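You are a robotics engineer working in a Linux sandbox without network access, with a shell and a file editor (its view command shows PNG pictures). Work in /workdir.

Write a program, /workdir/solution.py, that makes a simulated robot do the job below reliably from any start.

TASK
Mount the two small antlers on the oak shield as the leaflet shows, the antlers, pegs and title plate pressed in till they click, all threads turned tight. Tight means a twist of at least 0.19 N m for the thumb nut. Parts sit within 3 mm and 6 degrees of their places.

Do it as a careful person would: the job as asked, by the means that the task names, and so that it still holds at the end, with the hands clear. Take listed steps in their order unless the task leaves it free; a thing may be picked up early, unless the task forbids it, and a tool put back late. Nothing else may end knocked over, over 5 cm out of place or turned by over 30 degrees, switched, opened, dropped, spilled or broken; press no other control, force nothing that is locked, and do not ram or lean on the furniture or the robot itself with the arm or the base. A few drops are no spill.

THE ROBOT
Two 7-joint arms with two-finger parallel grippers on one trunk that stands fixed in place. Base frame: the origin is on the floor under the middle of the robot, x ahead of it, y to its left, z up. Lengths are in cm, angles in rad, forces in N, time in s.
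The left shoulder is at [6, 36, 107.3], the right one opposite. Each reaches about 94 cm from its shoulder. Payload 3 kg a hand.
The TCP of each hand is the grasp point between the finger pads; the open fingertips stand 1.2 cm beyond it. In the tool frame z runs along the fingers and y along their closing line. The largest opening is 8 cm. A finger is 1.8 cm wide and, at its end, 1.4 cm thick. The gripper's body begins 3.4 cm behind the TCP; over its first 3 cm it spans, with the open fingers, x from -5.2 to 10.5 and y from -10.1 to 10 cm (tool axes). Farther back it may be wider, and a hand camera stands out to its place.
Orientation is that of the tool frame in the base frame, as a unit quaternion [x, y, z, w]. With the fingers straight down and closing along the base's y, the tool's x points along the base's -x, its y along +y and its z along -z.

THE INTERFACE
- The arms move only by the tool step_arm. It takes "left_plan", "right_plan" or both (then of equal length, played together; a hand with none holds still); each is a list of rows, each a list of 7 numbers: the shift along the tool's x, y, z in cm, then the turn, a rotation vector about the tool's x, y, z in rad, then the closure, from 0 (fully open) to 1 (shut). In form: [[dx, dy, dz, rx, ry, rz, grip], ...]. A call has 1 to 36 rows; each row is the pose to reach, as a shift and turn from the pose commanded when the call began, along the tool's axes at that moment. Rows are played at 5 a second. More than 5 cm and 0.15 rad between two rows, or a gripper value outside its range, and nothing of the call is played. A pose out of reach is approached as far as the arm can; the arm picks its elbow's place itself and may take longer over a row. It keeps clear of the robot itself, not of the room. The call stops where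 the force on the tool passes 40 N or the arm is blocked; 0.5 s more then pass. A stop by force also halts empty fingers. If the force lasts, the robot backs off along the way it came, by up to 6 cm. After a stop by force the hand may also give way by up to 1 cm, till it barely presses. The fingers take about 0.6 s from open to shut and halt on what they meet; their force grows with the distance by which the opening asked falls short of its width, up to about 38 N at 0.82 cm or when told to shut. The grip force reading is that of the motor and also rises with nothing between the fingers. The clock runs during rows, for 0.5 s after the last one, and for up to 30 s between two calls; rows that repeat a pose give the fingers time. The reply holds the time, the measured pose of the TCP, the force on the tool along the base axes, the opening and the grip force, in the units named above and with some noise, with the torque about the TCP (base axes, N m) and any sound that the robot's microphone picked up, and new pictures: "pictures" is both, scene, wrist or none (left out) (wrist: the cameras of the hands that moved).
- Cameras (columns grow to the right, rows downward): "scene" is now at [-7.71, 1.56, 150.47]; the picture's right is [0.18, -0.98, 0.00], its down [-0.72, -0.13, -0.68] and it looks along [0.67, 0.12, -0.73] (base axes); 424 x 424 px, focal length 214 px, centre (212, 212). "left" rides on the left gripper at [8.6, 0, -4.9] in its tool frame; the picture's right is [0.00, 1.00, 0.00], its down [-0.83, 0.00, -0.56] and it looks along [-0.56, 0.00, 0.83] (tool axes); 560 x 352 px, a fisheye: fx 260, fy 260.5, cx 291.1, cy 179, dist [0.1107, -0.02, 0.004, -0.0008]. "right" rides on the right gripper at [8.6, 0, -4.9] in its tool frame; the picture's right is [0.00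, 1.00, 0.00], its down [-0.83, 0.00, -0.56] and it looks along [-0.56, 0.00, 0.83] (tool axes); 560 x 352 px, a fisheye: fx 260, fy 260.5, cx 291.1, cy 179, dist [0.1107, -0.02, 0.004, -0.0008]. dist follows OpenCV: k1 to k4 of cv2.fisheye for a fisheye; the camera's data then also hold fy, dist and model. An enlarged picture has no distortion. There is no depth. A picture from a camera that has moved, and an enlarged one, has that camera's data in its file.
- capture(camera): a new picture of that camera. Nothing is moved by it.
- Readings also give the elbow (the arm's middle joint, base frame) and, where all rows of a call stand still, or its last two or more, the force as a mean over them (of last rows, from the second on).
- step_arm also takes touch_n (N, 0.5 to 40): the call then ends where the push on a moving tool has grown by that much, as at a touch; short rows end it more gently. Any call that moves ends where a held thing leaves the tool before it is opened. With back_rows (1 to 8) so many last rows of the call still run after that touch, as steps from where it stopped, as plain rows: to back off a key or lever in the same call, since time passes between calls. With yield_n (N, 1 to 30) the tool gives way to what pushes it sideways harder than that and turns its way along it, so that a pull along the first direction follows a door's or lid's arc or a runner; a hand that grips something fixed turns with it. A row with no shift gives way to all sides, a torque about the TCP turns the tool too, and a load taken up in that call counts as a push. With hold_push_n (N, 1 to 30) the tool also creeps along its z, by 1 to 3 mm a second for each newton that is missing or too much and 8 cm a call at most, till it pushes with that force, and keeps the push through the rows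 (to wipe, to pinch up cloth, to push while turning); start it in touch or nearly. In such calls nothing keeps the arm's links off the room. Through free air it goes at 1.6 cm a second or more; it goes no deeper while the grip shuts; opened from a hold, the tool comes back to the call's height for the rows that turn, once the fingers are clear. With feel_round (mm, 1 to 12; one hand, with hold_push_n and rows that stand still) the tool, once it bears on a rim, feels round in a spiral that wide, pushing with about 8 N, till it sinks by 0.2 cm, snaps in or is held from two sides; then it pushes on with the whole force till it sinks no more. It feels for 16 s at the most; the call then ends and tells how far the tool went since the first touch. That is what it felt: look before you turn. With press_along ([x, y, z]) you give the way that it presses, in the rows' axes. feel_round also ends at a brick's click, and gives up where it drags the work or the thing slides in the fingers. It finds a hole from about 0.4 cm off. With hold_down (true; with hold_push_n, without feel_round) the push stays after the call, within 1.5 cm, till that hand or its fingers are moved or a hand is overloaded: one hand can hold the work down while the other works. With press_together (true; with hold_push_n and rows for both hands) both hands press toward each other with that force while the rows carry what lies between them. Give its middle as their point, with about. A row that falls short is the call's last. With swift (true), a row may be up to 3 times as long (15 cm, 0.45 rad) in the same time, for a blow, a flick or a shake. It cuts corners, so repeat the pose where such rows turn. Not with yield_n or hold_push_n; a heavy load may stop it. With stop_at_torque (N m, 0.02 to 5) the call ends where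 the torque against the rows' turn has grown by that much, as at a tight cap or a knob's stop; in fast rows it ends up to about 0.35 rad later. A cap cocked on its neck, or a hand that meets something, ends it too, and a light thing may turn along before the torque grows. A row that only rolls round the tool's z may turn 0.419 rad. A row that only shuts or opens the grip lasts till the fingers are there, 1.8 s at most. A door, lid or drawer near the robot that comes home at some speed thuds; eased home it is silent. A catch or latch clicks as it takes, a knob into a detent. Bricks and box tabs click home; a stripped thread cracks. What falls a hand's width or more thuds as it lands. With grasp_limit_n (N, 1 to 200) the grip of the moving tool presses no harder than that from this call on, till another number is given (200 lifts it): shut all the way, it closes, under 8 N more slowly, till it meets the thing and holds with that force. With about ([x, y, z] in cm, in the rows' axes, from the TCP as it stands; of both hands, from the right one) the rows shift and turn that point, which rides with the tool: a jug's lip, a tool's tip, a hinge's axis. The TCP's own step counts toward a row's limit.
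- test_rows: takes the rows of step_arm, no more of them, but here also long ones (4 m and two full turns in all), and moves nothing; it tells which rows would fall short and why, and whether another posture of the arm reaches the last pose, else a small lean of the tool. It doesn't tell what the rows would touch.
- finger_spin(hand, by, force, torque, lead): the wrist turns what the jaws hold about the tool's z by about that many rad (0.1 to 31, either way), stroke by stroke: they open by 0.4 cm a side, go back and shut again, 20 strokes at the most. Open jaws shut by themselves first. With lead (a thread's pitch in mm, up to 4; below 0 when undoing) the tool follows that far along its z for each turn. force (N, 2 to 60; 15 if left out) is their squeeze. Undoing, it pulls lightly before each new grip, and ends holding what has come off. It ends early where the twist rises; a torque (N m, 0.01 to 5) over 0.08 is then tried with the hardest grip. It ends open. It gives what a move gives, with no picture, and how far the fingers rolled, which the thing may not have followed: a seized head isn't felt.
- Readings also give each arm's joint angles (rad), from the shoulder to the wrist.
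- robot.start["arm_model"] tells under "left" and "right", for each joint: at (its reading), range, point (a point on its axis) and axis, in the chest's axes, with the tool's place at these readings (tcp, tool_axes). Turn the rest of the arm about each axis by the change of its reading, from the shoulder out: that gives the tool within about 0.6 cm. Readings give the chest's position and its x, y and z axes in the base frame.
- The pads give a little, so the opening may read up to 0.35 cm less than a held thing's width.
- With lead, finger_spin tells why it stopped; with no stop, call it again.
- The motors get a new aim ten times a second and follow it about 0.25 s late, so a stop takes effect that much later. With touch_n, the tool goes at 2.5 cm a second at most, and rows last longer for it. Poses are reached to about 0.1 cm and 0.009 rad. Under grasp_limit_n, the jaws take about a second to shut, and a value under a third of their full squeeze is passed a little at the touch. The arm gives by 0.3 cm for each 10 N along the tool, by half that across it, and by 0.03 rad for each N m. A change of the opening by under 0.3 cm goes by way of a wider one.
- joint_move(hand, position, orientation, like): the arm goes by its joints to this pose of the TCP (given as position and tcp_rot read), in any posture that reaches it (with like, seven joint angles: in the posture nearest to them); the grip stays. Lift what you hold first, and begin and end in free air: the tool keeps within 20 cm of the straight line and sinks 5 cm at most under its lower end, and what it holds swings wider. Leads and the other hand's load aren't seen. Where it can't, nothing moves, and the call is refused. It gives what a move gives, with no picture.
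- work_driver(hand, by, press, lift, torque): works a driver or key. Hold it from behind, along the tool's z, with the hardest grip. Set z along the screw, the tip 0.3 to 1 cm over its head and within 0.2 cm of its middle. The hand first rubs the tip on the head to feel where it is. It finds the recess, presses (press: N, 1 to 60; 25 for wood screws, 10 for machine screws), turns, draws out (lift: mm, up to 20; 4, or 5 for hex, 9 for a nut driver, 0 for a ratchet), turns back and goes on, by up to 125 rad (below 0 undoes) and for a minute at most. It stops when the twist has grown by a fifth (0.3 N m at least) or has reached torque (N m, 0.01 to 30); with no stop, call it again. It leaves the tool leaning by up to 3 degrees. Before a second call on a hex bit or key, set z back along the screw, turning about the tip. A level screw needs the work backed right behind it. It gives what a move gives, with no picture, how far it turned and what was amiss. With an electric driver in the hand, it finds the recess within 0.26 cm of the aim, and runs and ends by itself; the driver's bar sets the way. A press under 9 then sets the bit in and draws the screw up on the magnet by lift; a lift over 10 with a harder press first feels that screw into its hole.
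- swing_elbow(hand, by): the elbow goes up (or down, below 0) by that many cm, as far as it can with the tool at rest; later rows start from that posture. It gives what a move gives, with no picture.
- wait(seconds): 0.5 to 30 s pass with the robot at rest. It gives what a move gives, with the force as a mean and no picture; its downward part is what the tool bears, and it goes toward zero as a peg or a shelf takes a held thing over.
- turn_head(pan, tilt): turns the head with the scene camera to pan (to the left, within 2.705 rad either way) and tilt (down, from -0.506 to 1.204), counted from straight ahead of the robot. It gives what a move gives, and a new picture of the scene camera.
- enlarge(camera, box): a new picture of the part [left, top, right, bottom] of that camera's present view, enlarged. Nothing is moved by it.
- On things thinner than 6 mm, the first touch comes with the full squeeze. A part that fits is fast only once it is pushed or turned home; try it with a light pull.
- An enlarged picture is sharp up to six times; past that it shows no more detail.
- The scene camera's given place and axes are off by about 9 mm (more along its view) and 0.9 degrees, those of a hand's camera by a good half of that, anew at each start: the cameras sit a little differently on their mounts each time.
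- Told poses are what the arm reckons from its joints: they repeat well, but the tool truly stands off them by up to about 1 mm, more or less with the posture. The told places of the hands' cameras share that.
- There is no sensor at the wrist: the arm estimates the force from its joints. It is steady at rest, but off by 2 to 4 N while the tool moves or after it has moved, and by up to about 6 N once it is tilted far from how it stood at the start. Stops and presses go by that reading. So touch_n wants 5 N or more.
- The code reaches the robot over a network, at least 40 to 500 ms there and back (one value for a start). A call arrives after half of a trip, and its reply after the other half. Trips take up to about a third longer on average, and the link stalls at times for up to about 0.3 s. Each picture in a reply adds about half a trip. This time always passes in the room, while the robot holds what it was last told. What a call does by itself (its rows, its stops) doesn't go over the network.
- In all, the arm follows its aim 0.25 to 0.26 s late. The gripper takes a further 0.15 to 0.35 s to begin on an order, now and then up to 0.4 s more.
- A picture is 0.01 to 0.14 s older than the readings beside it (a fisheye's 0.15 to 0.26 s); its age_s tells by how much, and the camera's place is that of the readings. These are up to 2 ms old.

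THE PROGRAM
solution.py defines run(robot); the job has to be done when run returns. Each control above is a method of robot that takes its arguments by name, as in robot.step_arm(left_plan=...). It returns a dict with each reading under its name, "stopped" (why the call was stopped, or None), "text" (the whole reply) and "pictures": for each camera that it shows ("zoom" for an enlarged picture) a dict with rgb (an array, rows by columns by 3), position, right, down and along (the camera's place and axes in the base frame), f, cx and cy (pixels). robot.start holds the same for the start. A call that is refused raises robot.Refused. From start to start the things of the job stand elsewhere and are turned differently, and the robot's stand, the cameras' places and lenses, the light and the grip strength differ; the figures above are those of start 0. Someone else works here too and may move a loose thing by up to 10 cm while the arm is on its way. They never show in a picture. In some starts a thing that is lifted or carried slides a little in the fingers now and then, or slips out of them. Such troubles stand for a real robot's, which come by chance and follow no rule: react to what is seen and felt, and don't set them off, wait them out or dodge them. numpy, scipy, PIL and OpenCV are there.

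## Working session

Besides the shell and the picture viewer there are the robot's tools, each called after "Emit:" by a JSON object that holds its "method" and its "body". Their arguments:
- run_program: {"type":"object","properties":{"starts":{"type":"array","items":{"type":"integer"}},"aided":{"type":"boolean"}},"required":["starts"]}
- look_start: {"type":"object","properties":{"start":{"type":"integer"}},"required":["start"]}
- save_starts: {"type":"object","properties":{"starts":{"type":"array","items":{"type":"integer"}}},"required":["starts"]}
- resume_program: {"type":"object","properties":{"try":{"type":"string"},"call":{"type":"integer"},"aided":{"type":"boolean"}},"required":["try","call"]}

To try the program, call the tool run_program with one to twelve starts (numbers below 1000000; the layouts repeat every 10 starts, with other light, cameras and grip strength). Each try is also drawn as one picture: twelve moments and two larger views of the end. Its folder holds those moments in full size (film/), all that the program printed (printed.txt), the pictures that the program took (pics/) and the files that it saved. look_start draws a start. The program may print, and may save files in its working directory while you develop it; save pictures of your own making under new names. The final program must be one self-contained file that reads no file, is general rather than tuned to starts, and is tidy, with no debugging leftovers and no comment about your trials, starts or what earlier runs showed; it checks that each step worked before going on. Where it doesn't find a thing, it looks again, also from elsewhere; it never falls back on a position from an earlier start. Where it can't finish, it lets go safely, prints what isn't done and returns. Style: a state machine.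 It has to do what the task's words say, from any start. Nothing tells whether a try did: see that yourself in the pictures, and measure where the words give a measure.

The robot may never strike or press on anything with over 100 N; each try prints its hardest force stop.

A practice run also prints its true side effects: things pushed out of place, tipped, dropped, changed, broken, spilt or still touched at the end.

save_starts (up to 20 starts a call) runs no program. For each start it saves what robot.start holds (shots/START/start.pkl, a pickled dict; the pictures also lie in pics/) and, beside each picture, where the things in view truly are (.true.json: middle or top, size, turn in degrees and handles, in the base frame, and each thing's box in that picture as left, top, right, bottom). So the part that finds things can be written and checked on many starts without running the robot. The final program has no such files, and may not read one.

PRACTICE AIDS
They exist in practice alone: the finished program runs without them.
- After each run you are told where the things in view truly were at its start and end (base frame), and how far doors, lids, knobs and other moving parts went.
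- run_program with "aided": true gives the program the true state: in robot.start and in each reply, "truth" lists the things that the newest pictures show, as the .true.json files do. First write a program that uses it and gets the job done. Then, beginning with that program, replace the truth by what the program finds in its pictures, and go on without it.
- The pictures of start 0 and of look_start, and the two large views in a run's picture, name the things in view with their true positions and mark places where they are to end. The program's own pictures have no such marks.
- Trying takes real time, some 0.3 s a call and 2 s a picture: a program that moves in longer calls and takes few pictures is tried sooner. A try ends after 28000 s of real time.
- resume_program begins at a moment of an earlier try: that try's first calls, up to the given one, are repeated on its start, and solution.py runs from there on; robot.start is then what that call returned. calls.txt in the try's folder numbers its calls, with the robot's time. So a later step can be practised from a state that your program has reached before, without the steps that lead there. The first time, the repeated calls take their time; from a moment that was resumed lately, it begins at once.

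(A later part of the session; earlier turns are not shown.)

```bash
cd /workdir/dev; cat s7_job.py
```

```text
# ---------------------------------------------------------------- the job

TIGHT = 0.25        # N m; the nuts need 0.19
TRIES = 10          # plans for each part


class Job:
    """The state machine. Each state is a method that gives the next state, or None at the end."""

    def __init__(self, robot):
        self.robot, self.bench = robot, Bench(robot)
        self.steps = [(kind, seat) for kind, part in PARTS.items() for seat in part.seats]
        self.tries = 0
        self.surveyed = False
        self.thing = self.plan = None
        self.arm = self.bench.arms[0]
        self.seen = False           # whether the last picture showed how the held thing sits

    def run(self):
        state = self.survey
        while state:
            try:
                state = state()
            except (Trouble, self.robot.Refused) as trouble:
                print(f'{state.__name__}: {trouble}')
                self.tries += 1
                state = None if state == self.finish else self.recover if self.tries < TRIES else self.finish

    @property
    def part(self):
        return PARTS[self.steps[0][0]]

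    @property
    def seat(self):
        return self.bench.shield.pose @ self.steps[0][1]

    def height(self):
        return (self.thing.pose - self.seat)[2, 3]

    def astray(self, thing, seat):
        """How far the thing is from standing straight over the seat."""
        return thing.shape.apart(thing.pose, shifted(seat, (thing.pose - seat)[2, 3] * UP))

    # deciding

    def survey(self):
        self.bench.survey(0.5 * self.tries)
        self.surveyed, self.tries = True, 0
        return self.choose

    def find_missing(self):
        """Looks for all that is missing, and tells whether the next step can be taken."""
        bench = self.bench
        for thing in [bench.shield] + bench.loose():
            if not thing.known and thing is not self.arm.load and not bench.search(thing):
                print(f'the {thing.kind} is nowhere to be seen')
                if thing is bench.shield or thing.kind == self.steps[0][0]:
                    return False
        return True

    def choose(self):
        bench = self.bench
        if not self.steps or self.tries >= TRIES or not self.find_missing():
            return self.finish
        kind = self.steps[0][0]
        screwing = any(kind == 'nut' for kind, _ in self.steps)
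        if overreach(bench.arms[0], bench.shield.pose).max() > (0.6 if screwing else 3.0):
            return self.draw
        things = [thing for thing in bench.loose() if thing.kind == kind]
        plans = [(plan_part(bench.arms, bench.room(thing), bench.table, kind, thing.pose, self.seat), thing)
                 for thing in things]
        if any(plan for plan, _ in plans):
            self.plan, self.thing = min((pair for pair in plans if pair[0]), key=lambda pair: pair[0].cost)
            return self.pick
        near = sorted(bench.loose(), key=lambda other: norm(other.middle - things[0].middle) - other.shape.radius)
        self.tries += 1
        if any(self.plan_aside(other, []) for other in near[:3] if other.known):
            return self.pick
        self.thing = things[0]
        raise Trouble(f'no hand can bring the {kind} to its place')

    def plan_aside(self, thing, barred):
        """Plans to move a thing to a free spot outside the (shape, pose) pairs barred; tells whether it can be."""
        bench, left = self.bench, self.bench.arms[0]
        picks = first_holds(bench.arms, bench.room(thing), thing.kind, thing.pose, 60)
        room = Room(bench.covers() + barred, bench.table[1, 0])
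        up = max(thing.shape.ups, key=lambda up: unit(up) @ thing.pose[2, :3])
        up = thing.pose[2, :3] if not thing.shape.turns and tilt_of(thing.pose) > 1 else up
        self.thing, self.plan = thing, plan_relay(picks, room, bench.table, thing.kind, thing.pose, up, [(left, None)])
        return self.plan is not None

    def draw(self):
        """Draws the shield nearer by a stud, so that an upright hand reaches the nuts."""
        bench, shield = self.bench, self.bench.shield
        arm = self.arm = bench.arms[0]
        self.tries += 1
        stud, shift, way = plan_draw(arm, shield.pose, bench.room(shield, *bench.mounted(), *bench.loose()),
                                     bench.room(shield, *bench.mounted()))
        swept = [(shield.shape, T) for T in way[::-2]]
        for thing in bench.loose():
            if thing.known and Room(swept, np.inf).lift(apply(thing.pose, thing.shape.body) * [1, 1, 0] + TABLE * UP, 1.0) > 0.1:
                if self.plan_aside(thing, swept):
                    return self.pick
        nuts = [part for part in bench.mounted() if part.kind == 'nut' and norm(part.seat[:2, 3] - stud[:2]) < 1]
        places = [(stud, level(line, 0)[0], 2.4 if nuts else 0.6, (0.0, 0.4, 0.8), 0.0) for line in circle(1, n=24)[:12]]
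        ends = [Options(arm, bench.room(shield, *nuts), [T], pinches(shield.shape, places), 2.0)
                for T in (shield.pose, shifted(shield.pose, shift))]
        ends[0].costs += ends[1].costs
        cost, _, k = ends[0].best()
        if not np.isfinite(cost):
            raise Trouble('the shield is out of reach')
        self.thing, grasps = shield, ends[0].grasps
        if self.reach_for(grasps.poses[k], grasps.widths[k] + 2.0):
            arm.jaws(0.0, 30)
            arm.go(shifted(arm.pose, shift), pace=0.4, touch_n=15)
            bench.put(shield, way[-1])
            self.let_go(grasps.widths[k] + 2.0)
            shield.known = bench.locate(shield, arm.look())
        return self.choose

    # fetching

    def reach_for(self, grasp, opening):
        """Brings the open fingers round the thing, looking on the way; tells whether it lay where it was thought to."""
        bench, arm, thing, planned = self.bench, self.arm, self.thing, self.thing.pose
        arm.aim_jaws(opening)
        bench.travel(arm, backed(planned @ grasp, 9.0))
        for back in (3.5, 0.0, None):
            view, others = arm.look(), [other for other in bench.loose() if other.known]
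            thing.known = bench.locate(thing, view)
            if thing.known and back and not self.tries:
                bench.recheck(view, thing)
            turned = thing.known and thing.read(view)
            if turned or gap(planned @ grasp, thing.pose @ grasp)[0] > 0.6 or not all(
                    other.known for other in (thing, *others)):
                arm.go(backed(planned @ grasp, 9.0))
                self.tries += 1
                return False
            if back is not None or gap(arm.pose, thing.pose @ grasp)[0] > 0.12:
                self.creep(backed(thing.pose @ grasp, back or 0.0), 0.3 if back else 0.08)
        return True

    def creep(self, goal, within):
        """Moves the hand a short way through free air, and stops at a touch."""
        for _ in range(3):
            self.arm.go(goal, pace=0.5, touch_n=8)
            if gap(self.arm.pose, goal)[0] < within:
                return
        if gap(self.arm.pose, goal)[0] > 0.3:
            raise Trouble('the hand is held up')

    def pick(self):
        thing, plan = self.thing, self.plan
        arm = self.arm = plan.arm
        options = Options(arm, self.bench.room(thing), holdable(thing.shape, thing.pose),
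                          Grasps([plan.grasp], [plan.width], [0]))
        thing.pose = options.poses[options.best()[1]]
        if not self.reach_for(plan.grasp, plan.width + SPARE):
            return self.choose
        arm.jaws(0.0, PARTS[thing.kind].squeeze)
        if not -0.55 < arm.width - plan.width < 0.35:
            raise Trouble(f'the fingers did not close on the {thing.kind} as they should')
        off = (inv(arm.pose) @ thing.pose @ plan.grasp)[1, 3]
        arm.hold(thing, shifted(thing.pose, -off * arm.pose[:3, 1]))
        arm.clicked = False
        return self.insert if plan.spot is None else self.set_down

    def carry(self, goal):
        """Brings the held thing to the pose goal, and gives a picture by which its place in the hand is known."""
        self.bench.travel(self.arm, goal @ self.arm.grasp)
        return self.eye_load()

    def eye_load(self):
        """Measures how the thing sits between the fingers, where it may have slid; gives the picture."""
        arm, thing, view = self.arm, self.thing, self.arm.look()
        if not arm.load or arm.width < self.plan.width - 0.8:
            arm.load = None
            raise Trouble(f'the {thing.kind} has left the hand')
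        view.load, pivot = (), backed(arm.pose, -0.5)
        twisty = 0.08 * ('antler' in thing.kind)
        sigma = np.array([0.3, 0.08, 0.1, 0.02 + twisty, 0.1, 0.02 + twisty])
        best = fit(thing.shape, thing.pose, [view], [0.2, 0.1, 0.1, twisty, 0.04 + twisty, twisty], sigma, pivot, step=0.1)
        if best.match < 0.7:
            wide = fit(thing.shape, thing.pose, [view], [1.2, 0, 1.2, 2 * twisty, 0.5, 2 * twisty], 4 * sigma, pivot,
                       step=0.12)
            best = wide if wide.match > best.match + 0.15 else best
        self.seen = best.match > 0.45
        if self.seen:
            thing.pose = best.pose
            thing.read(view)
            arm.hold(thing, thing.pose)
        view.load = [(thing.shape, inv(arm.grasp))]
        return view

    def let_go(self, opening):
        self.arm.load = None
        self.arm.jaws(opening)
        self.arm.go(backed(self.arm.pose, 2.0), backed(self.arm.pose, 9.0), pace=1.5)

    def set_down(self):
        """Lays the held thing on a free spot of the table, for a new grasp."""
        arm, thing, spot = self.arm, self.thing, self.plan.spot
        self.bench.recheck(self.carry(shifted(spot, 2.5 * UP)), thing)
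        if gap(thing.pose, spot)[1] > 2.5:
            spot = spot @ flat(0, 0, 0, np.pi)
        hand = spot @ arm.grasp
        if self.seen:
            arm.settle(shifted(hand, 1.0 * UP))
        arm.go(shifted(hand, -0.3 * UP), pace=0.15, touch_n=5)
        thing.pose = spot
        self.let_go(self.plan.width + 0.7)
        thing.known = self.bench.locate(thing, arm.look())
        self.tries += 1
        return self.choose

    # mounting

    def seating(self, loyalty):
        """The held part's pose in its seat that suits the hand, and how high over it the fingers must stop."""
        thing, seat = self.thing, self.seat
        if not thing.shape.turns:
            seat = frame(seat[:3, 3], swing(thing.pose[:3, 2], UP) @ thing.pose[:3, :3])
        options = Options(self.arm, self.bench.room(), seatings(thing.kind, seat),
                          Grasps([self.arm.grasp], [self.plan.width], [0]), 0.7, self.part.drop + 0.25)
        options.costs += [[loyalty * gap(T, thing.pose)[1]] for T in options.poses]
        cost, i, _ = options.best()
        if not np.isfinite(cost):
            raise Trouble(f'as it is held, the {thing.kind} does not go to its place')
        return options.poses[i], min(options.lifts[i, 0], self.part.drop)

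    def see_shield(self, view):
        """Measures the shield anew, and tells whether the view showed it; if not, it is looked for."""
        if self.bench.locate(self.bench.shield, view):
            return True
        if not self.bench.search(self.bench.shield):
            raise Trouble('the shield is nowhere to be seen')
        return False

    def line_up(self, view):
        """Brings the held part just over its seat; gives that seat and the height at which to let go."""
        arm, thing = self.arm, self.thing
        for _ in range(6):
            if not self.seen:
                raise Trouble(f'the {thing.kind} is not in the hand as it was')
            seat, lift = self.seating(2.0 * self.see_shield(view))
            over = shifted(seat, (self.part.entry + 0.45) * UP)
            shift, turn = gap(thing.pose, over)
            if shift > 2.0 or turn > 0.25:
                view = self.carry(shifted(over, 0.5 * UP))
                continue
            near = self.astray(thing, seat) < 0.4
            arm.settle(over @ arm.grasp)
            if near:
                return seat, lift
            view = self.eye_load()
        raise Trouble(f'the {thing.kind} cannot be brought over its place')

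    def lower(self, lift):
        """Lowers the part to lift over its seat, feeling for the way if it bears on the rim."""
        arm, felt = self.arm, False
        for _ in range(3):
            if arm.clicked or not arm.load or self.height() < lift + 0.12:
                return
            if arm.go(shifted(arm.pose, (lift - self.height()) * UP), pace=0.25, touch_n=6)['stopped'] and arm.load:
                if self.height() > self.part.entry - 0.35 and not felt:
                    arm.feel(8.0, 3.0)
                    felt = True
                elif self.part.ending == 'click':
                    return

    def insert(self):
        arm, part, thing = self.arm, self.part, self.thing
        view = self.carry(shifted(self.seating(0.0)[0], (part.entry + 1.0) * UP))
        for _ in range(4):
            seat, lift = self.line_up(view)
            for stage in [part.entry - 0.9, lift] if part.entry > 3 else [lift]:
                self.lower(stage)
                if arm.clicked:
                    return self.release
                self.bench.locate(self.bench.shield, self.eye_load())
                limit = part.entry - 0.35 if part.ending == 'click' else stage + 0.35
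                if self.height() > limit or self.astray(thing, frame(self.seat[:3, 3], seat[:3, :3])) > 0.6:
                    break
            else:
                return self.push_home if part.ending == 'click' else self.release
            arm.go(shifted(arm.pose, max(part.entry + 1.0 - self.height(), 0.7) * UP), pace=1.0)
            view = self.eye_load()
        raise Trouble(f'the {thing.kind} does not go into its place')

    def push_home(self):
        arm = self.arm
        for force in (20, 27, 34):
            if not arm.clicked:
                arm.go(shifted(arm.pose, -(self.height() + 0.04 * force) * UP), pace=0.15, touch_n=force)
        return self.release

    def release(self):
        self.let_go(self.plan.width + 0.7)
        return self.check

    def misfit(self):
        """How far over its seat the part is at its highest, or None if it is not on the way to it."""
        bench, thing, arm = self.bench, self.thing, self.arm
        for view in chain([arm.look()], bench.circle_round(arm, self.seat[:3, 3], 20.0, (1.5, -1.5))):
            if self.see_shield(view):
                seat = min(thing.shape.alike(self.seat), key=lambda T: gap(T, thing.pose)[1])
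                fits = [bench.match(thing, shifted(seat, up * UP), [view], [0, 0, up, 0, tilt, 0],
                                    [0.06, 0.06, 0.5, 0.03, 0.05, 0.02], 0.1, shifted(seat, up * UP))
                        for up, tilt in ((0, 0), (self.part.entry / 2, 0.1))]
                best = fits[1] if fits[1].match > fits[0].match + 0.06 else fits[0]
                if best.match > 0.5:
                    thing.pose = best.pose
                    return (apply(best.pose, thing.shape.body) - apply(seat, thing.shape.body))[:, 2].max()
        return None

    def check(self):
        """Looks whether the part is in its seat, and presses on it with the fingertips if it stands proud."""
        part = self.part
        for presses in range(3):
            proud = self.misfit()
            if proud is None:
                raise Trouble(f'the {self.thing.kind} is not in its place')
            if part.ending == 'screw' and proud < 0.45:
                return self.screw
            if proud < 0.35 and (part.ending == 'rest' or presses == 2) or self.arm.clicked and proud < 0.6:
                return self.done
            if presses < 2 and part.top:
                self.press(proud, 10 if part.ending == 'rest' else 25 + 8 * presses)
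        raise Trouble(f'the {self.thing.kind} does not sit right')

    def press(self, proud, force):
        arm, (height, opening) = self.arm, self.part.top
        tips = [hand_pose(height * UP, yaw) @ twist([0, 0, 0, 0, lean, 0]) @ flat(np.clip(4 * lean, -0.8, 0.8), 0, -1.2)
                for yaw in np.arange(12) * np.pi / 6 for lean in np.arange(-0.6, 0.7, 0.15)]
        options = Options(arm, self.bench.room(self.thing), [self.seat],
                          Grasps(tips, [opening] * len(tips), [0] * len(tips)), 0.0)
        cost, _, k = options.best()
        if not np.isfinite(cost):
            raise Trouble(f'there is no room to press on the {self.thing.kind}')
        arm.jaws(opening)
        self.bench.travel(arm, shifted(options.hands[0, k], (proud + 1.0) * UP))
        arm.go(shifted(options.hands[0, k], -(0.3 + 0.04 * force) * UP), pace=0.15, touch_n=force)
        arm.go(backed(arm.pose, 9.0))
        arm.jaws(5.0)

    def screw(self):
        """Spins the nut down with an upright hand, centred anew each time, till it twice takes the twist asked for."""
        bench, nut = self.bench, self.thing
        arm = self.arm = bench.arms[0]
        height, tight = 1.85, 0
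        for _ in range(9):
            point = apply(self.seat, height * UP)
            hand = hand_pose(point, arm.bearing(point, -UP))
            arm.aim_jaws(3.6)
            if gap(arm.pose, hand)[0] > 1.5:
                nut.pose = self.seat
                bench.travel(arm, backed(hand, 3.0))
            if self.see_shield(arm.look()):
                self.creep(frame(apply(self.seat, height * UP), hand[:3, :3]), 0.08)
                reply = arm.spin(2.0 if tight else 15.0, TIGHT)
                height = np.clip((arm.pose - self.seat)[2, 3], 1.45, 1.85)
                tight = tight + 1 if 'rose to the torque' in reply['text'] else 0
            if tight >= 2:
                arm.go(backed(arm.pose, 9.0))
                proud = self.misfit()
                if proud is not None and proud < -0.3:
                    return self.done
        raise Trouble('the nut does not come tight')

    def done(self):
        kind, seat = self.steps.pop(0)
        self.thing.seat = shifted(seat, -THREAD * UP) if kind == 'nut' else seat
        self.thing.known = True
        self.bench.put(self.bench.shield, self.bench.shield.pose)
        self.thing, self.tries, self.arm.clicked = None, 0, False
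        return self.choose

    # when things go wrong

    def recover(self):
        """Lays down what the hand still holds, or else backs off and counts the thing as missing."""
        bench, arm, thing = self.bench, self.arm, self.thing
        if not self.surveyed:
            self.tries += 2
            return self.survey
        if arm.load and arm.clicked:
            return self.release
        if arm.load:
            self.find_missing()
            held = [(arm, Grasps([arm.grasp], [self.plan.width], [0]))]
            for up in thing.shape.ups:
                plan = plan_relay(held, bench.room(), bench.table, thing.kind, thing.pose, up, [(arm, None)])
                if plan:
                    self.plan = plan
                    return self.set_down
            self.lay_down()
        else:
            self.let_go(arm.width + 1.0)
        if thing:
            thing.known = False
        return self.choose

    def lay_down(self):
        """Lowers the held thing where it is till it touches, and lets go."""
        self.arm.go(shifted(self.arm.pose, (TABLE - self.arm.pose[2, 3]) * UP), pace=0.5, touch_n=6)
        self.let_go(self.arm.width + 1.0)

    def finish(self):
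        left = [kind for kind, _ in self.steps]
        print('not mounted: ' + ', '.join(left) if left else 'all parts are mounted')
        if self.arm.load:
            self.lay_down()
        for arm in self.bench.arms:
            self.bench.park(arm)
        return None


def run(robot):
    Job(robot).run()
```

```bash
cd /workdir/dev; cat dbg.py mk.py lz.py lg.py
```

```text
# ---- debugging
import pickle, time, traceback
np.set_printoptions(precision=2,suppress=True,linewidth=200)
LOG=[]; OUT=[]; DBG={'tag':'','job':None}
KIND={'oak shield':'shield','backing pad':'pad','walnut block':'block','leather cover':'cover','thick washer':'washer','brass collar':'collar','thumb nut':'nut','title plate':'plate','hanging peg':'peg','forked antler':'forked antler','three-point antler':'three-point antler'}
_print=print
def note(*a): OUT.append(f"{DBG['R'].n:4d} "+' '.join(str(x) for x in a))
def print(*a): note('PRINT',*a); _print(DBG['R'].n,DBG['tag'],*[str(x)[:110] for x in a])
class Spy:
    def __init__(s,r): s.r=r; s.start=r.start; s.Refused=r.Refused; s.n=0; s.truth=r.start.get('truth'); s.last=r.start
    def __getattr__(s,name):
        f=getattr(s.r,name)
        def g(**k):
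            j=DBG['job']
            r=f(**k); s.n+=1; s.last=r
            if r.get('truth'): s.truth=r['truth']
            for c,p in (r.get('pictures') or {}).items():
                h=k.get('camera',c); arm=[a for a in j.bench.arms if a.side==h][0]
                q=dict(p); q['rgb']=cv2.imencode('.png',p['rgb'])[1]
                LOG.append(dict(n=s.n,cam=c,hand=h,pic=q,truth=r.get('truth'),tag=DBG['tag'],width=arm.width,fits=[],load=[(arm.load.kind,inv(arm.grasp))] if arm.load else []))
            if name in('step_arm','finger_spin'):
                h=k.get('hand') or ('left' if 'left_plan' in k else 'right'); o={a:b for a,b in k.items() if not a.endswith('_plan') and a not in('hand','press_along')}
                extra=[l for l in r['text'].split('\n') if not l.startswith(('left_','right_','chest','head','time','left joints','right joints','taken'))]
                if o or extra: note('   ',h[0],o,np.array(r[h+'_position']),'w',r[h+'_width'],'F',np.array(r[h+'_contact_force']),'Tz',r[h+'_ft_torque'][2],' | '.join(extra).replace('the commanded pose','cp').replace('the force on the tool changed by as much as was asked; cp now lies on the row\'s line, as far along as the tool got','TOUCH')[:230])
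            return r
        return g
def snapshot(j):
    b=j.bench
    return dict(things=[(t.kind,t.pose,t.known,t.seat,t.legible) for t in b.things],table=b.table,cams=[(a.camera.fix,a.camera.table,a.camera.rise) for a in b.arms],steps=len(j.steps))
SNAP={}
def _wrap_state(name):
    f=getattr(Job,name)
    def g(self,*a,**k):
        DBG['tag']=(self.steps[0][0][:6] if self.steps else 'end')+'.'+name; t=time.time()
        if name=='choose': SNAP[DBG['R'].n]=snapshot(self)
        note('==',DBG['tag'],'tries',self.tries,'t',DBG['R'].last.get('time'))
        r=f(self,*a,**k)
        if name=='survey': note('   cams',[(x.camera.fix[:3,3],np.degrees(rotvec(x.camera.fix[:3,:3])),round(x.camera.rise,2)) for x in self.bench.arms],'unknown',[t.kind for t in self.bench.things if not t.known])
        if name=='choose' and r==self.pick:
            p=self.plan; note('   plan',p.arm.side,round(p.cost,1),'w',round(p.width,2),'at',self.thing.pose[:3,3],'G',p.grasp[:3,3],p.grasp[:3,2],'spot',None if p.spot is None else p.spot[:3,3],round(time.time()-t,1),'s')
        return r
    g.__name__=name; setattr(Job,name,g)
for _n in 'survey choose draw pick set_down insert push_home release check screw done recover finish'.split(): _wrap_state(_n)
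_fit=fit
def fit(shape,T,views,span,sigma,*a,**k):
    f=_fit(shape,T,views,span,sigma,*a,**k); kind=[n for n,s in SHAPES.items() if s is shape][0]
    if len(views)==1 and LOG and not DBG['tag'].endswith('survey'):
        LOG[-1]['fits'].append((kind,T,f.pose,f.match,f.seen)); LOG[-1]['fix']=views[0].camera.fix
        c=apply(f.pose,shape.middle if kind!='shield' else [0,.77,3.5]); tr=[t for t in (LOG[-1]['truth'] or []) if KIND.get(t['name'])==kind]; e=''
        if tr and 'antler' not in kind:
            t=min(tr,key=lambda t:norm(np.array(t['centre'])-c)); e=f"err {c-t['centre']} tilt {np.degrees(tilt_of(f.pose)):.1f}/{t['tilt']}"
        note('      fit',kind,f'm{f.match:.2f} s{f.seen:.2f} d',apply(f.pose,shape.middle)-apply(T,shape.middle),np.degrees(rotvec(f.pose[:3,:3]@T[:3,:3].T)).round(1),e)
    elif len(views)>1: note('      multi',kind,f'm{f.match:.2f} s{f.seen:.2f}',f.pose[:3,3],f.pose[2,:3],round(np.degrees(yaw_of(f.pose))))
    return f
def run(robot):
    R=DBG['R']=Spy(robot); j=DBG['job']=Job(R); t=time.time()
    try:
        if RESUME:
            s=pickle.loads(RESUME); b=j.bench; b.table=s['table']; j.steps=[t for t in j.steps if not ONLY or t[0][:3] in ONLY]; j.steps=j.steps[len(j.steps)-s['steps']:]; j.surveyed=True
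            for th,(k,p,kn,se,le) in zip(b.things,s['things']): th.pose,th.known,th.seat,th.legible=p,kn,se,le
            for a,(fx,tb,ri) in zip(b.arms,s['cams']): a.camera.fix,a.camera.table,a.camera.rise=fx,tb,ri; a.aim_jaws(a.width)
            R.n=s['n']; j.survey=j.choose
        if ONLY: j.steps=[s for s in j.steps if s[0][:3] in ONLY]
        if STOP_AT:
            ch=j.choose
            def choose(): return None if j.steps and j.steps[0][0]==STOP_AT else ch()
            j.choose=choose
        j.run()
    except Exception: note(traceback.format_exc()); _print(traceback.format_exc()[-900:])
    finally:
        open('trace.txt','w').write('\n'.join(OUT)+'\n'); pickle.dump(LOG,open('log.pkl','wb')); pickle.dump(SNAP,open('snap.pkl','wb')); _print('real',round(time.time()-t),'pics',len(LOG))
"""mk.py [final | resume RUN N] [stop KIND]"""
import sys,glob,pickle,ast
a=sys.argv[1:]
src=''.join(open(f).read() for f in sorted(glob.glob('/workdir/dev/s[1-8]*_*.py')))
if 'final' not in a:
    res=None
    if 'resume' in a:
        i=a.index('resume'); S=pickle.load(open(f'/workdir/runs/{a[i+1]}/snap.pkl','rb')); n=int(a[i+2]); s=S[n]; s['n']=n; res=pickle.dumps(s)
    src+=f"\nRESUME={res!r}\nSTOP_AT={a[a.index('stop')+1] if 'stop' in a else None!r}\n"+open('/workdir/dev/dbg.py').read()
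    src+=f"ONLY={a[a.index('only')+1].split(',') if 'only' in a else None!r}\n"
    if 'extra' in a: src+=open('/workdir/dev/'+a[a.index('extra')+1]).read()
ast.parse(src); open('/workdir/solution.py','w').write(src)
"""lz.py RUN kind n n n ... : crops round the fit of kind"""
from lg import *
log,S,cams,view=getlog(sys.argv[1]); ims=[]
for a in sys.argv[2:]:
    kind,n=a.split(':'); e=[e for e in log if e['n']==int(n)][0]; v=view(e)
    fs=[f for f in e['fits'] if f[0].startswith(kind)]; f=max(fs,key=lambda f:f[3]); sh=SHAPES[f[0]]
    z=5; im=draw(v,[(sh,f[2])],zoom=z); c=v.project(apply(f[2],sh.middle))*z; h=max(40,1.25*sh.radius*v.scale(apply(f[2],sh.middle)))*z
    im=cv2.copyMakeBorder(im,900,900,900,900,0)[int(c[1]-h)+900:int(c[1]+h)+900,int(c[0]-h)+900:int(c[0]+h)+900]
    im=cv2.resize(im,(480,480),interpolation=cv2.INTER_AREA); cv2.putText(im,a+f' {f[3]:.2f}',(4,16),0,.55,(255,255,0),1); ims.append(im)
cols=min(4,len(ims))
while len(ims)%cols: ims.append(0*ims[0])
cv2.imwrite('/workdir/pics/a.png',np.vstack([np.hstack(ims[i:i+cols]) for i in range(0,len(ims),cols)])[...,::-1])
"""load a debug log"""
from off import *
def getlog(run):
    log=pickle.load(open(f'/workdir/runs/{run}/log.pkl','rb')); S=pickle.load(open(f'/workdir/runs/{run}/snap.pkl','rb')); cams={'left':Camera(),'right':Camera()}
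    if S:
        for h,c in zip(cams,S[min(S)]['cams']): cams[h].fix,cams[h].table,cams[h].rise=(*c,0.0)[:3]
    def view(e):
        p=dict(e['pic']); p['rgb']=cv2.imdecode(p['rgb'],1); v=View(p,cams[e['hand']],e['width'],[(SHAPES[k],T) for k,T in e.get('load',[])]); v.e=e; return v
    return log,S,cams,view
if __name__=='__main__':
    log,S,cams,view=getlog(sys.argv[1]); a,b=int(sys.argv[2]),int(sys.argv[3]); cols=int(sys.argv[4]) if len(sys.argv)>4 else 3; z=float(sys.argv[5]) if len(sys.argv)>5 else 1
    ims=[]
    for e in log:
        if a<=e['n']<=b:
            v=view(e); last={}
            for f in e['fits']:
                if f[0] not in last or f[3]>last[f[0]][3] : last[f[0]]=f
            im=draw(v,[(SHAPES[k],f[2]) for k,f in last.items()],zoom=z)
            cv2.putText(im,f"{e['n']} {e['tag']}",(4,16),0,.55,(255,255,0),1); ims.append(im)
    while len(ims)%cols: ims.append(0*ims[0])
    cv2.imwrite('/workdir/pics/a.png',np.vstack([np.hstack(ims[i:i+cols]) for i in range(0,len(ims),cols)])[...,::-1])
```

```bash
cd /workdir/runs; for s in 21 22; do echo "#### $s"; awk '/forked.choose/{f=1} f' 018_start$s/trace.txt | grep -v 'multi' | grep -v 'fit \(pad\|cover\|washer\|nut\|collar\|peg\|plate\)' | cut -c1-200 | head -120; done
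```

```text
#### 21
 105 == forked.choose tries 0 t None
 105    plan left 1.1 w 2.17 at [86.72 49.75 75.71] G [-0.27  0.12  2.91] [-0.01  0.51 -0.86] spot None 0.6 s
 105 == forked.pick tries 0 t None
 107       fit forked antler m0.83 s1.00 d [ 0.09 -0.05 -0.  ] [-0.1  0.1  0.1] 
 108     l {'touch_n': 8} [85.88 46.54 80.93] w 3.28 F [0.7 0.2 1.4] Tz -0.1 
 109       fit forked antler m0.86 s0.98 d [ 0.02 -0.03 -0.  ] [-0.1  0.1  0. ] 
 110     l {'touch_n': 8} [86.8  47.58 77.56] w 3.28 F [ 0.2 -0.4  4.1] Tz 0.03 
 111     l {'touch_n': 8} [86.89 47.47 77.66] w 3.28 F [-1.2 -0.8  2.5] Tz -0.05 
 112     l {'touch_n': 8} [86.76 47.58 77.65] w 3.28 F [ 0.4 -0.3  1.7] Tz -0.06 
 113       fit forked antler m0.89 s0.76 d [0.07 0.03 0.  ] [ 0.1 -0.1  0.6] 
 114     l {'grasp_limit_n': 200} [86.8 47.6 77.8] w 2.26 F [2.3 0.4 4.9] Tz -0.17 
 114 == forked.insert tries 0 t 220.8
 116       fit forked antler m0.86 s0.79 d [-0.05 -0.08 -1.01] [-5.8  7.2 -1. ] 
 116       fit shield m0.80 s0.54 d [-0.07 -0.05  0.05] [ 0.1 -0.1  0.4] err [-0.09  0.04  0.05] tilt 0.1/0
 119       fit forked antler m0.78 s0.79 d [ 0.06 -0.29 -0.16] [-0.1  1.4 -2.6] 
 119       fit shield m0.74 s0.56 d [-0.03 -0.01  0.03] [ 0.  -0.1  0.1] err [-0.11  0.03  0.03] tilt 0.1/0
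 122       fit forked antler m0.81 s0.80 d [ 0.01  0.47 -0.63] [-0.1  5.9  4.4] 
 122       fit shield m0.76 s0.56 d [-0.01 -0.01  0.01] [ 0.  -0.   0.1] err [-0.12  0.03  0.01] tilt 0.1/0
 125       fit forked antler m0.83 s0.80 d [ 0.03 -0.06 -0.34] [-1.   1.8 -1. ] 
 125       fit shield m0.74 s0.57 d [-0.01 -0.    0.01] [-0.  -0.1 -0.2] err [-0.12  0.02  0.01] tilt 0.1/0
 128       fit forked antler m0.69 s0.83 d [ 0.02 -0.4  -0.34] [-1.   2.  -3.8] 
 128       fit forked antler m0.57 s0.84 d [-1.09 -0.2  -2.65] [-2.4 17.1  0.3] 
 128       fit shield m0.78 s0.52 d [ 0.02 -0.04  0.  ] [ 0.  -0.   0.5] err [-0.1  -0.01  0.  ] tilt 0.0/0
 131       fit forked antler m0.62 s0.83 d [-0.13 -0.25  0.03] [-0.2 -2.3 -1.9] 
 131       fit forked antler m0.45 s0.93 d [ 1.2  -0.58  1.31] [-9.5  4.4 -9.6] 
 131       fit shield m0.74 s0.48 d [ 0.    0.   -0.01] [-0.  -0.  -0.3] err [-0.09 -0.01 -0.01] tilt 0.0/0
 134       fit forked antler m0.58 s0.84 d [-0.07 -0.17 -0.  ] [ 0.1 -0.6 -1.3] 
 134       fit forked antler m0.34 s0.91 d [ 0.47  1.51 -1.02] [-4.7 25.2 11.5] 
 134 PRINT insert: the forked antler cannot be brought over its place
 134 == forked.recover tries 1 t None
 134 == forked.set_down tries 1 t None
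 136       fit forked antler m0.59 s0.83 d [0.15 0.35 0.38] [ 4.  -1.   1.5] 
 136       fit forked antler m0.88 s0.87 d [ 0.52  0.77 -0.02] [2.7 1.8 2.6] 
 139     l {'touch_n': 5} [79.34 42.29 78.05] w 2.18 F [-0.7  1.   2.7] Tz 0.23 stopped in row 10 (left hand): TOUCH
 140     l {'grasp_limit_n': 200.0} [79.34 42.29 78.06] w 2.89 F [0.4 0.3 2. ] Tz 0.18 
 142       fit forked antler m0.85 s1.00 d [-0.04 -0.18 -0.  ] [-0.2 -0.1 -1.1] 
 142 == forked.choose tries 2 t None
 142    plan left 1.5 w 2.17 at [77.48 42.64 75.72] G [-0.49  0.12  2.85] [ 0.39  0.52 -0.76] spot None 0.1 s
 142 == forked.pick tries 2 t None
 144       fit forked antler m0.84 s0.88 d [ 0.01  0.09 -0.  ] [-0.2  0.   0. ] 
 145     l {'touch_n': 8} [80.   43.41 81.16] w 3.28 F [0.8 2.7 3.2] Tz -0.01 
 146       fit forked antler m0.79 s0.87 d [0.01 0.04 0.  ] [-0.2 -0.2  0.1] 
 147     l {'touch_n': 8} [79.61 42.92 77.68] w 3.28 F [ 0.5 -0.3  3.2] Tz -0.08 
 148       fit forked antler m0.91 s0.82 d [0.01 0.03 0.  ] [0.  0.1 0.2] 
 149     l {'grasp_limit_n': 200} [79.6  42.89 77.78] w 2.3 F [-1.6  0.2  7.2] Tz -0.18 
 149 == forked.insert tries 2 t 267.5
 151       fit forked antler m0.79 s0.75 d [-0.04 -0.2  -0.5 ] [-0.6  4.  -1.7] 
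 151       fit shield m0.79 s0.66 d [-0.11  0.14  0.03] [ 0.1 -0.1  0.4] err [-0.2   0.12  0.03] tilt 0.1/0
 154       fit forked antler m0.65 s0.76 d [ 0.06 -0.08 -0.11] [ 0.6  1.6 -0.8] 
 154       fit forked antler m0.49 s0.83 d [-0.13  0.45 -0.78] [ 5.7 10.2  4.1] 
 154       fit shield m0.75 s0.58 d [-0.01 -0.03  0.03] [-0.  -0.1  0.3] err [-0.21  0.1   0.03] tilt 0.1/0
 157       fit forked antler m0.84 s0.77 d [ 0.06 -0.2  -0.28] [ 1.   3.  -1.7] 
 157       fit shield m0.73 s0.55 d [-0.04 -0.01  0.02] [ 0.  -0.1  0. ] err [-0.24  0.09  0.02] tilt 0.1/0
 160       fit forked antler m0.80 s0.77 d [-0.08  0.03 -0.11] [0.8 0.6 0.4] 
 160       fit shield m0.73 s0.53 d [ 0.01 -0.02  0.01] [-0.  -0.   0.1] err [-0.22  0.07  0.01] tilt 0.0/0
 162     l {'touch_n': 6} [81.75 20.83 84.84] w 2.3 F [ 2.1 -0.3  2.6] Tz -0.29 stopped in row 4 (left hand): TOUCH
 163     l {'hold_push_n': 8.0, 'feel_round': 3.0} [81.71 20.95 82.84] w 2.3 F [1.9 1.3 4.4] Tz -0.26 the left tool went since the first touch: [-0.04, 0.11, -1.99] | heard: snap | stopped in row 3 (l
 163 == forked.release tries 2 t 297.1
 164     l {'grasp_limit_n': 200.0} [81.68 20.95 82.83] w 2.89 F [0.7 0.3 3.3] Tz -0.08 
 165 == forked.check tries 2 t 301.1
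 166       fit shield m0.74 s0.44 d [-0.12  0.08  0.03] [-0.  -0.1  0.1] err [-0.35  0.15  0.03] tilt 0.1/0
 166       fit forked antler m0.75 s0.35 d [ 0.04  0.15 -0.21] [-1.8  0.7  0.3] 
 166       fit forked antler m0.78 s0.34 d [ 0.08  0.16 -1.12] [-2.1  1.2  0.1] 
 166 == forked.done tries 2 t None
 166 == three-.choose tries 0 t None
 166    plan right 2.1 w 2.17 at [ 82.74 -21.68  75.7 ] G [0.39 0.02 2.81] [-0.21  0.7  -0.68] spot [60.1   5.2  75.72] 1.3 s
 166 == three-.pick tries 0 t None
 169       fit three-point antler m0.96 s0.97 d [ 0.06 -0.06 -0.01] [-0.3  0.1 -0.6] 
 170     r {'touch_n': 8} [ 82.51 -19.69  81.26] w 3.24 F [1.8 2.1 0.3] Tz -0.12 
 171       fit three-point antler m0.93 s0.91 d [ 0.04  0.06 -0.01] [-0.1  0.   0.1] 
 172     r {'touch_n': 8} [ 82.89 -19.65  77.8 ] w 3.24 F [1.9 0.8 0.2] Tz -0.1 
 173       fit three-point antler m0.96 s0.95 d [ 0.1  -0.02 -0.01] [ 0.2 -0.4 -0.7] 
 174     r {'grasp_limit_n': 200} [ 82.94 -19.62  77.96] w 2.26 F [2.6 0.9 0.8] Tz -0.11 
 174 == three-.set_down tries 0 t 316.7
 176       fit three-point antler m0.97 s0.80 d [ 0.03 -0.33  0.07] [ 0.5 -1.1 -4. ] 
 179     r {'touch_n': 5} [61.75  6.13 77.92] w 2.26 F [2.4 2.3 0.1] Tz -0.13 stopped in row 11 (right hand): TOUCH
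 180     r {'grasp_limit_n': 200.0} [61.75  6.13 77.91] w 2.85 F [1.9 2.4 0. ] Tz -0.15 
 182       fit three-point antler m0.94 s0.92 d [-0.15  0.51 -0.01] [-0.6  0.4  2.4] 
 182 == three-.choose tries 1 t None
 182    plan left 1.2 w 2.17 at [59.93  5.4  75.76] G [0.38 0.2  2.94] [-0.19  0.36 -0.91] spot None 0.1 s
 182 == three-.pick tries 1 t None
 185       fit three-point antler m0.92 s0.95 d [0.36 0.17 0.01] [-0.5 -0.1  0.1] 
 186     l {'touch_n': 8} [63.51  7.52 80.92] w 3.31 F [0.7 1.5 1.8] Tz -0.1 
 187       fit three-point antler m0.94 s0.78 d [-0.18  0.06 -0.01] [-0.6  0.3  0. ] 
 188     l {'touch_n': 8} [62.05  6.82 77.64] w 3.31 F [ 1.9 -0.2  3.5] Tz -0.02 
 189       fit three-point antler m0.94 s0.58 d [-0.02  0.1   0.  ] [-0.1  0.   0.7] 
 190     l {'grasp_limit_n': 200} [62.07  6.77 77.7 ] w 2.22 F [-0.1 -0.2  4.9] Tz 0.06 
 190 == three-.insert tries 1 t 346.0
 192       fit three-point antler m0.84 s0.51 d [-0.18 -0.03 -0.26] [ 2.   1.1 -1.4] 
 192       fit shield m0.64 s0.54 d [ 0.21 -0.06  0.01] [-0.  -0.1 -1.3] err [-0.13  0.09  0.01] tilt 0.1/0
 192       fit shield m0.63 s0.53 d [ 0.22 -0.06  0.01] [-0.  -0.1 -1.3] err [-0.13  0.09  0.01] tilt 0.1/0
 195       fit three-point antler m0.82 s0.51 d [-0.01 -0.01  0.01] [-0.3  0.4 -0.4] 
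 195       fit shield m0.63 s0.52 d [0.02 0.   0.  ] [-0.   0.   0.1] err [-0.11  0.09  0.  ] tilt 0.0/0
 195       fit shield m0.63 s0.52 d [0.02 0.   0.  ] [-0.   0.   0.1] err [-0.11  0.09  0.  ] tilt 0.0/0
 198     l {'touch_n': 6} [80.51 15.29 85.06] w 2.22 F [-0.3 -2.   2.8] Tz 0.11 stopped in row 3 (left hand): TOUCH
 199     l {'hold_push_n': 8.0, 'feel_round': 3.0} [80.4  15.46 84.18] w 2.22 F [ 1.1 -2.3  0.4] Tz 0.04 the left tool went since the first touch: [-0.11, 0.2, -0.85] | stopped in row 3 (left hand): i
 200     l {'touch_n': 6} [80.41 15.46 84.1 ] w 2.22 F [-1.9  0.5  0. ] Tz -0.14 stopped in row 3 (left hand): TOUCH
 201       fit three-point antler m0.45 s0.67 d [-0.05  0.42 -0.71] [-2.1  8.5  2.4] 
 201       fit three-point antler m0.56 s0.44 d [-1.28  0.07  3.66] [-23.2 -26.5  -8.1] 
 201       fit shield m0.59 s0.48 d [-0.05  0.09  0.01] [-0.1 -0.   0.2] err [-0.16  0.18  0.01] tilt 0.1/0
 201       fit shield m0.58 s0.48 d [-0.05  0.09  0.01] [-0.1  0.   0.2] err [-0.16  0.18  0.01] tilt 0.1/0
 201 == three-.push_home tries 1 t None
 202     l {'touch_n': 20} [80.37 15.3  83.02] w 2.22 F [-3.7 -1.4 14.6] Tz 0.05 heard: snap
 202 == three-.release tries 1 t 368.6
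 203     l {'grasp_limit_n': 200.0} [80.37 15.26 83.02] w 2.85 F [ 0.4 -1.3  2.5] Tz -0.01 
 204 == three-.check tries 1 t 373.2
 205       fit shield m0.77 s0.56 d [ 0.01  0.01 -0.01] [-0.1  0.  -0.3] err [-0.15  0.19 -0.01] tilt 0.1/0
 205       fit three-point antler m0.90 s0.59 d [-0.05 -0.19 -0.19] [ 2.4 -0.2 -0.5] 
 205       fit three-point antler m0.89 s0.58 d [-0.05 -0.19 -1.1 ] [ 2.6 -0.2 -0.4] 
 205 == three-.done tries 1 t None
 205 == end.choose tries 0 t None
 205 == end.finish tries 0 t None
 205 PRINT all parts are mounted
#### 22
 118 == forked.choose tries 0 t None
 118    plan left 1.3 w 2.17 at [86.73 59.67 75.71] G [-0.21  0.17  2.93] [-0.11  0.42 -0.9 ] spot None 0.6 s
 118 == forked.pick tries 0 t None
 120       fit forked antler m0.81 s1.00 d [-0.04 -0.13 -0.01] [ 0.   0.2 -0.2] 
 121     l {'touch_n': 8} [85.5  55.92 80.71] w 3.29 F [ 2.1  1.2 -0.1] Tz 0.01 
 122       fit forked antler m0.76 s0.98 d [-0.01  0.08 -0.01] [0.  0.2 0.1] 
 123     l {'touch_n': 8} [86.72 57.42 77.71] w 3.29 F [3.7 0.4 0.5] Tz 0.11 
 124       fit forked antler m0.77 s0.72 d [ 0.11  0.03 -0.  ] [-0.1 -0.1  0.5] 
 125     l {'grasp_limit_n': 200} [86.72 57.45 77.81] w 2.25 F [5.2 1.6 2.2] Tz 0.08 
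 125 == forked.insert tries 0 t 244.7
 127       fit forked antler m0.70 s0.65 d [-0.18  0.22 -0.18] [-2.2  0.   2.4] 
 127       fit forked antler m0.40 s0.58 d [-0.76  1.34  2.13] [ -4.2 -21.6   8.1] 
 127       fit shield m0.80 s0.62 d [-0.05 -0.06  0.01] [0.  0.  0.7] err [-0.1  -0.05  0.01] tilt 0.1/0
 130       fit forked antler m0.83 s0.65 d [-0.03 -0.01 -0.16] [-0.9  0.8  0.2] 
 130       fit shield m0.76 s0.50 d [ 0.02 -0.03  0.02] [0.1 0.  0.1] err [-0.08 -0.08  0.02] tilt 0.1/0
 131     l {} [76.88 27.11 85.48] w 0.0 F [ 1.6  1.4 -0.6] Tz -0.08 stopped in row 2 (left hand): the held thing left the tool; cp is now the measured one
 132 PRINT insert: the forked antler has left the hand
 132 == forked.recover tries 1 t None
 133     l {'grasp_limit_n': 200.0} [76.88 27.11 85.48] w 1.01 F [ 1.6  1.4 -0.7] Tz -0.1 
 134 == forked.choose tries 1 t 259.3
 192 PRINT the forked antler is nowhere to be seen
 192 == forked.finish tries 1 t None
 192 PRINT not mounted: forked antler, three-point antler
```

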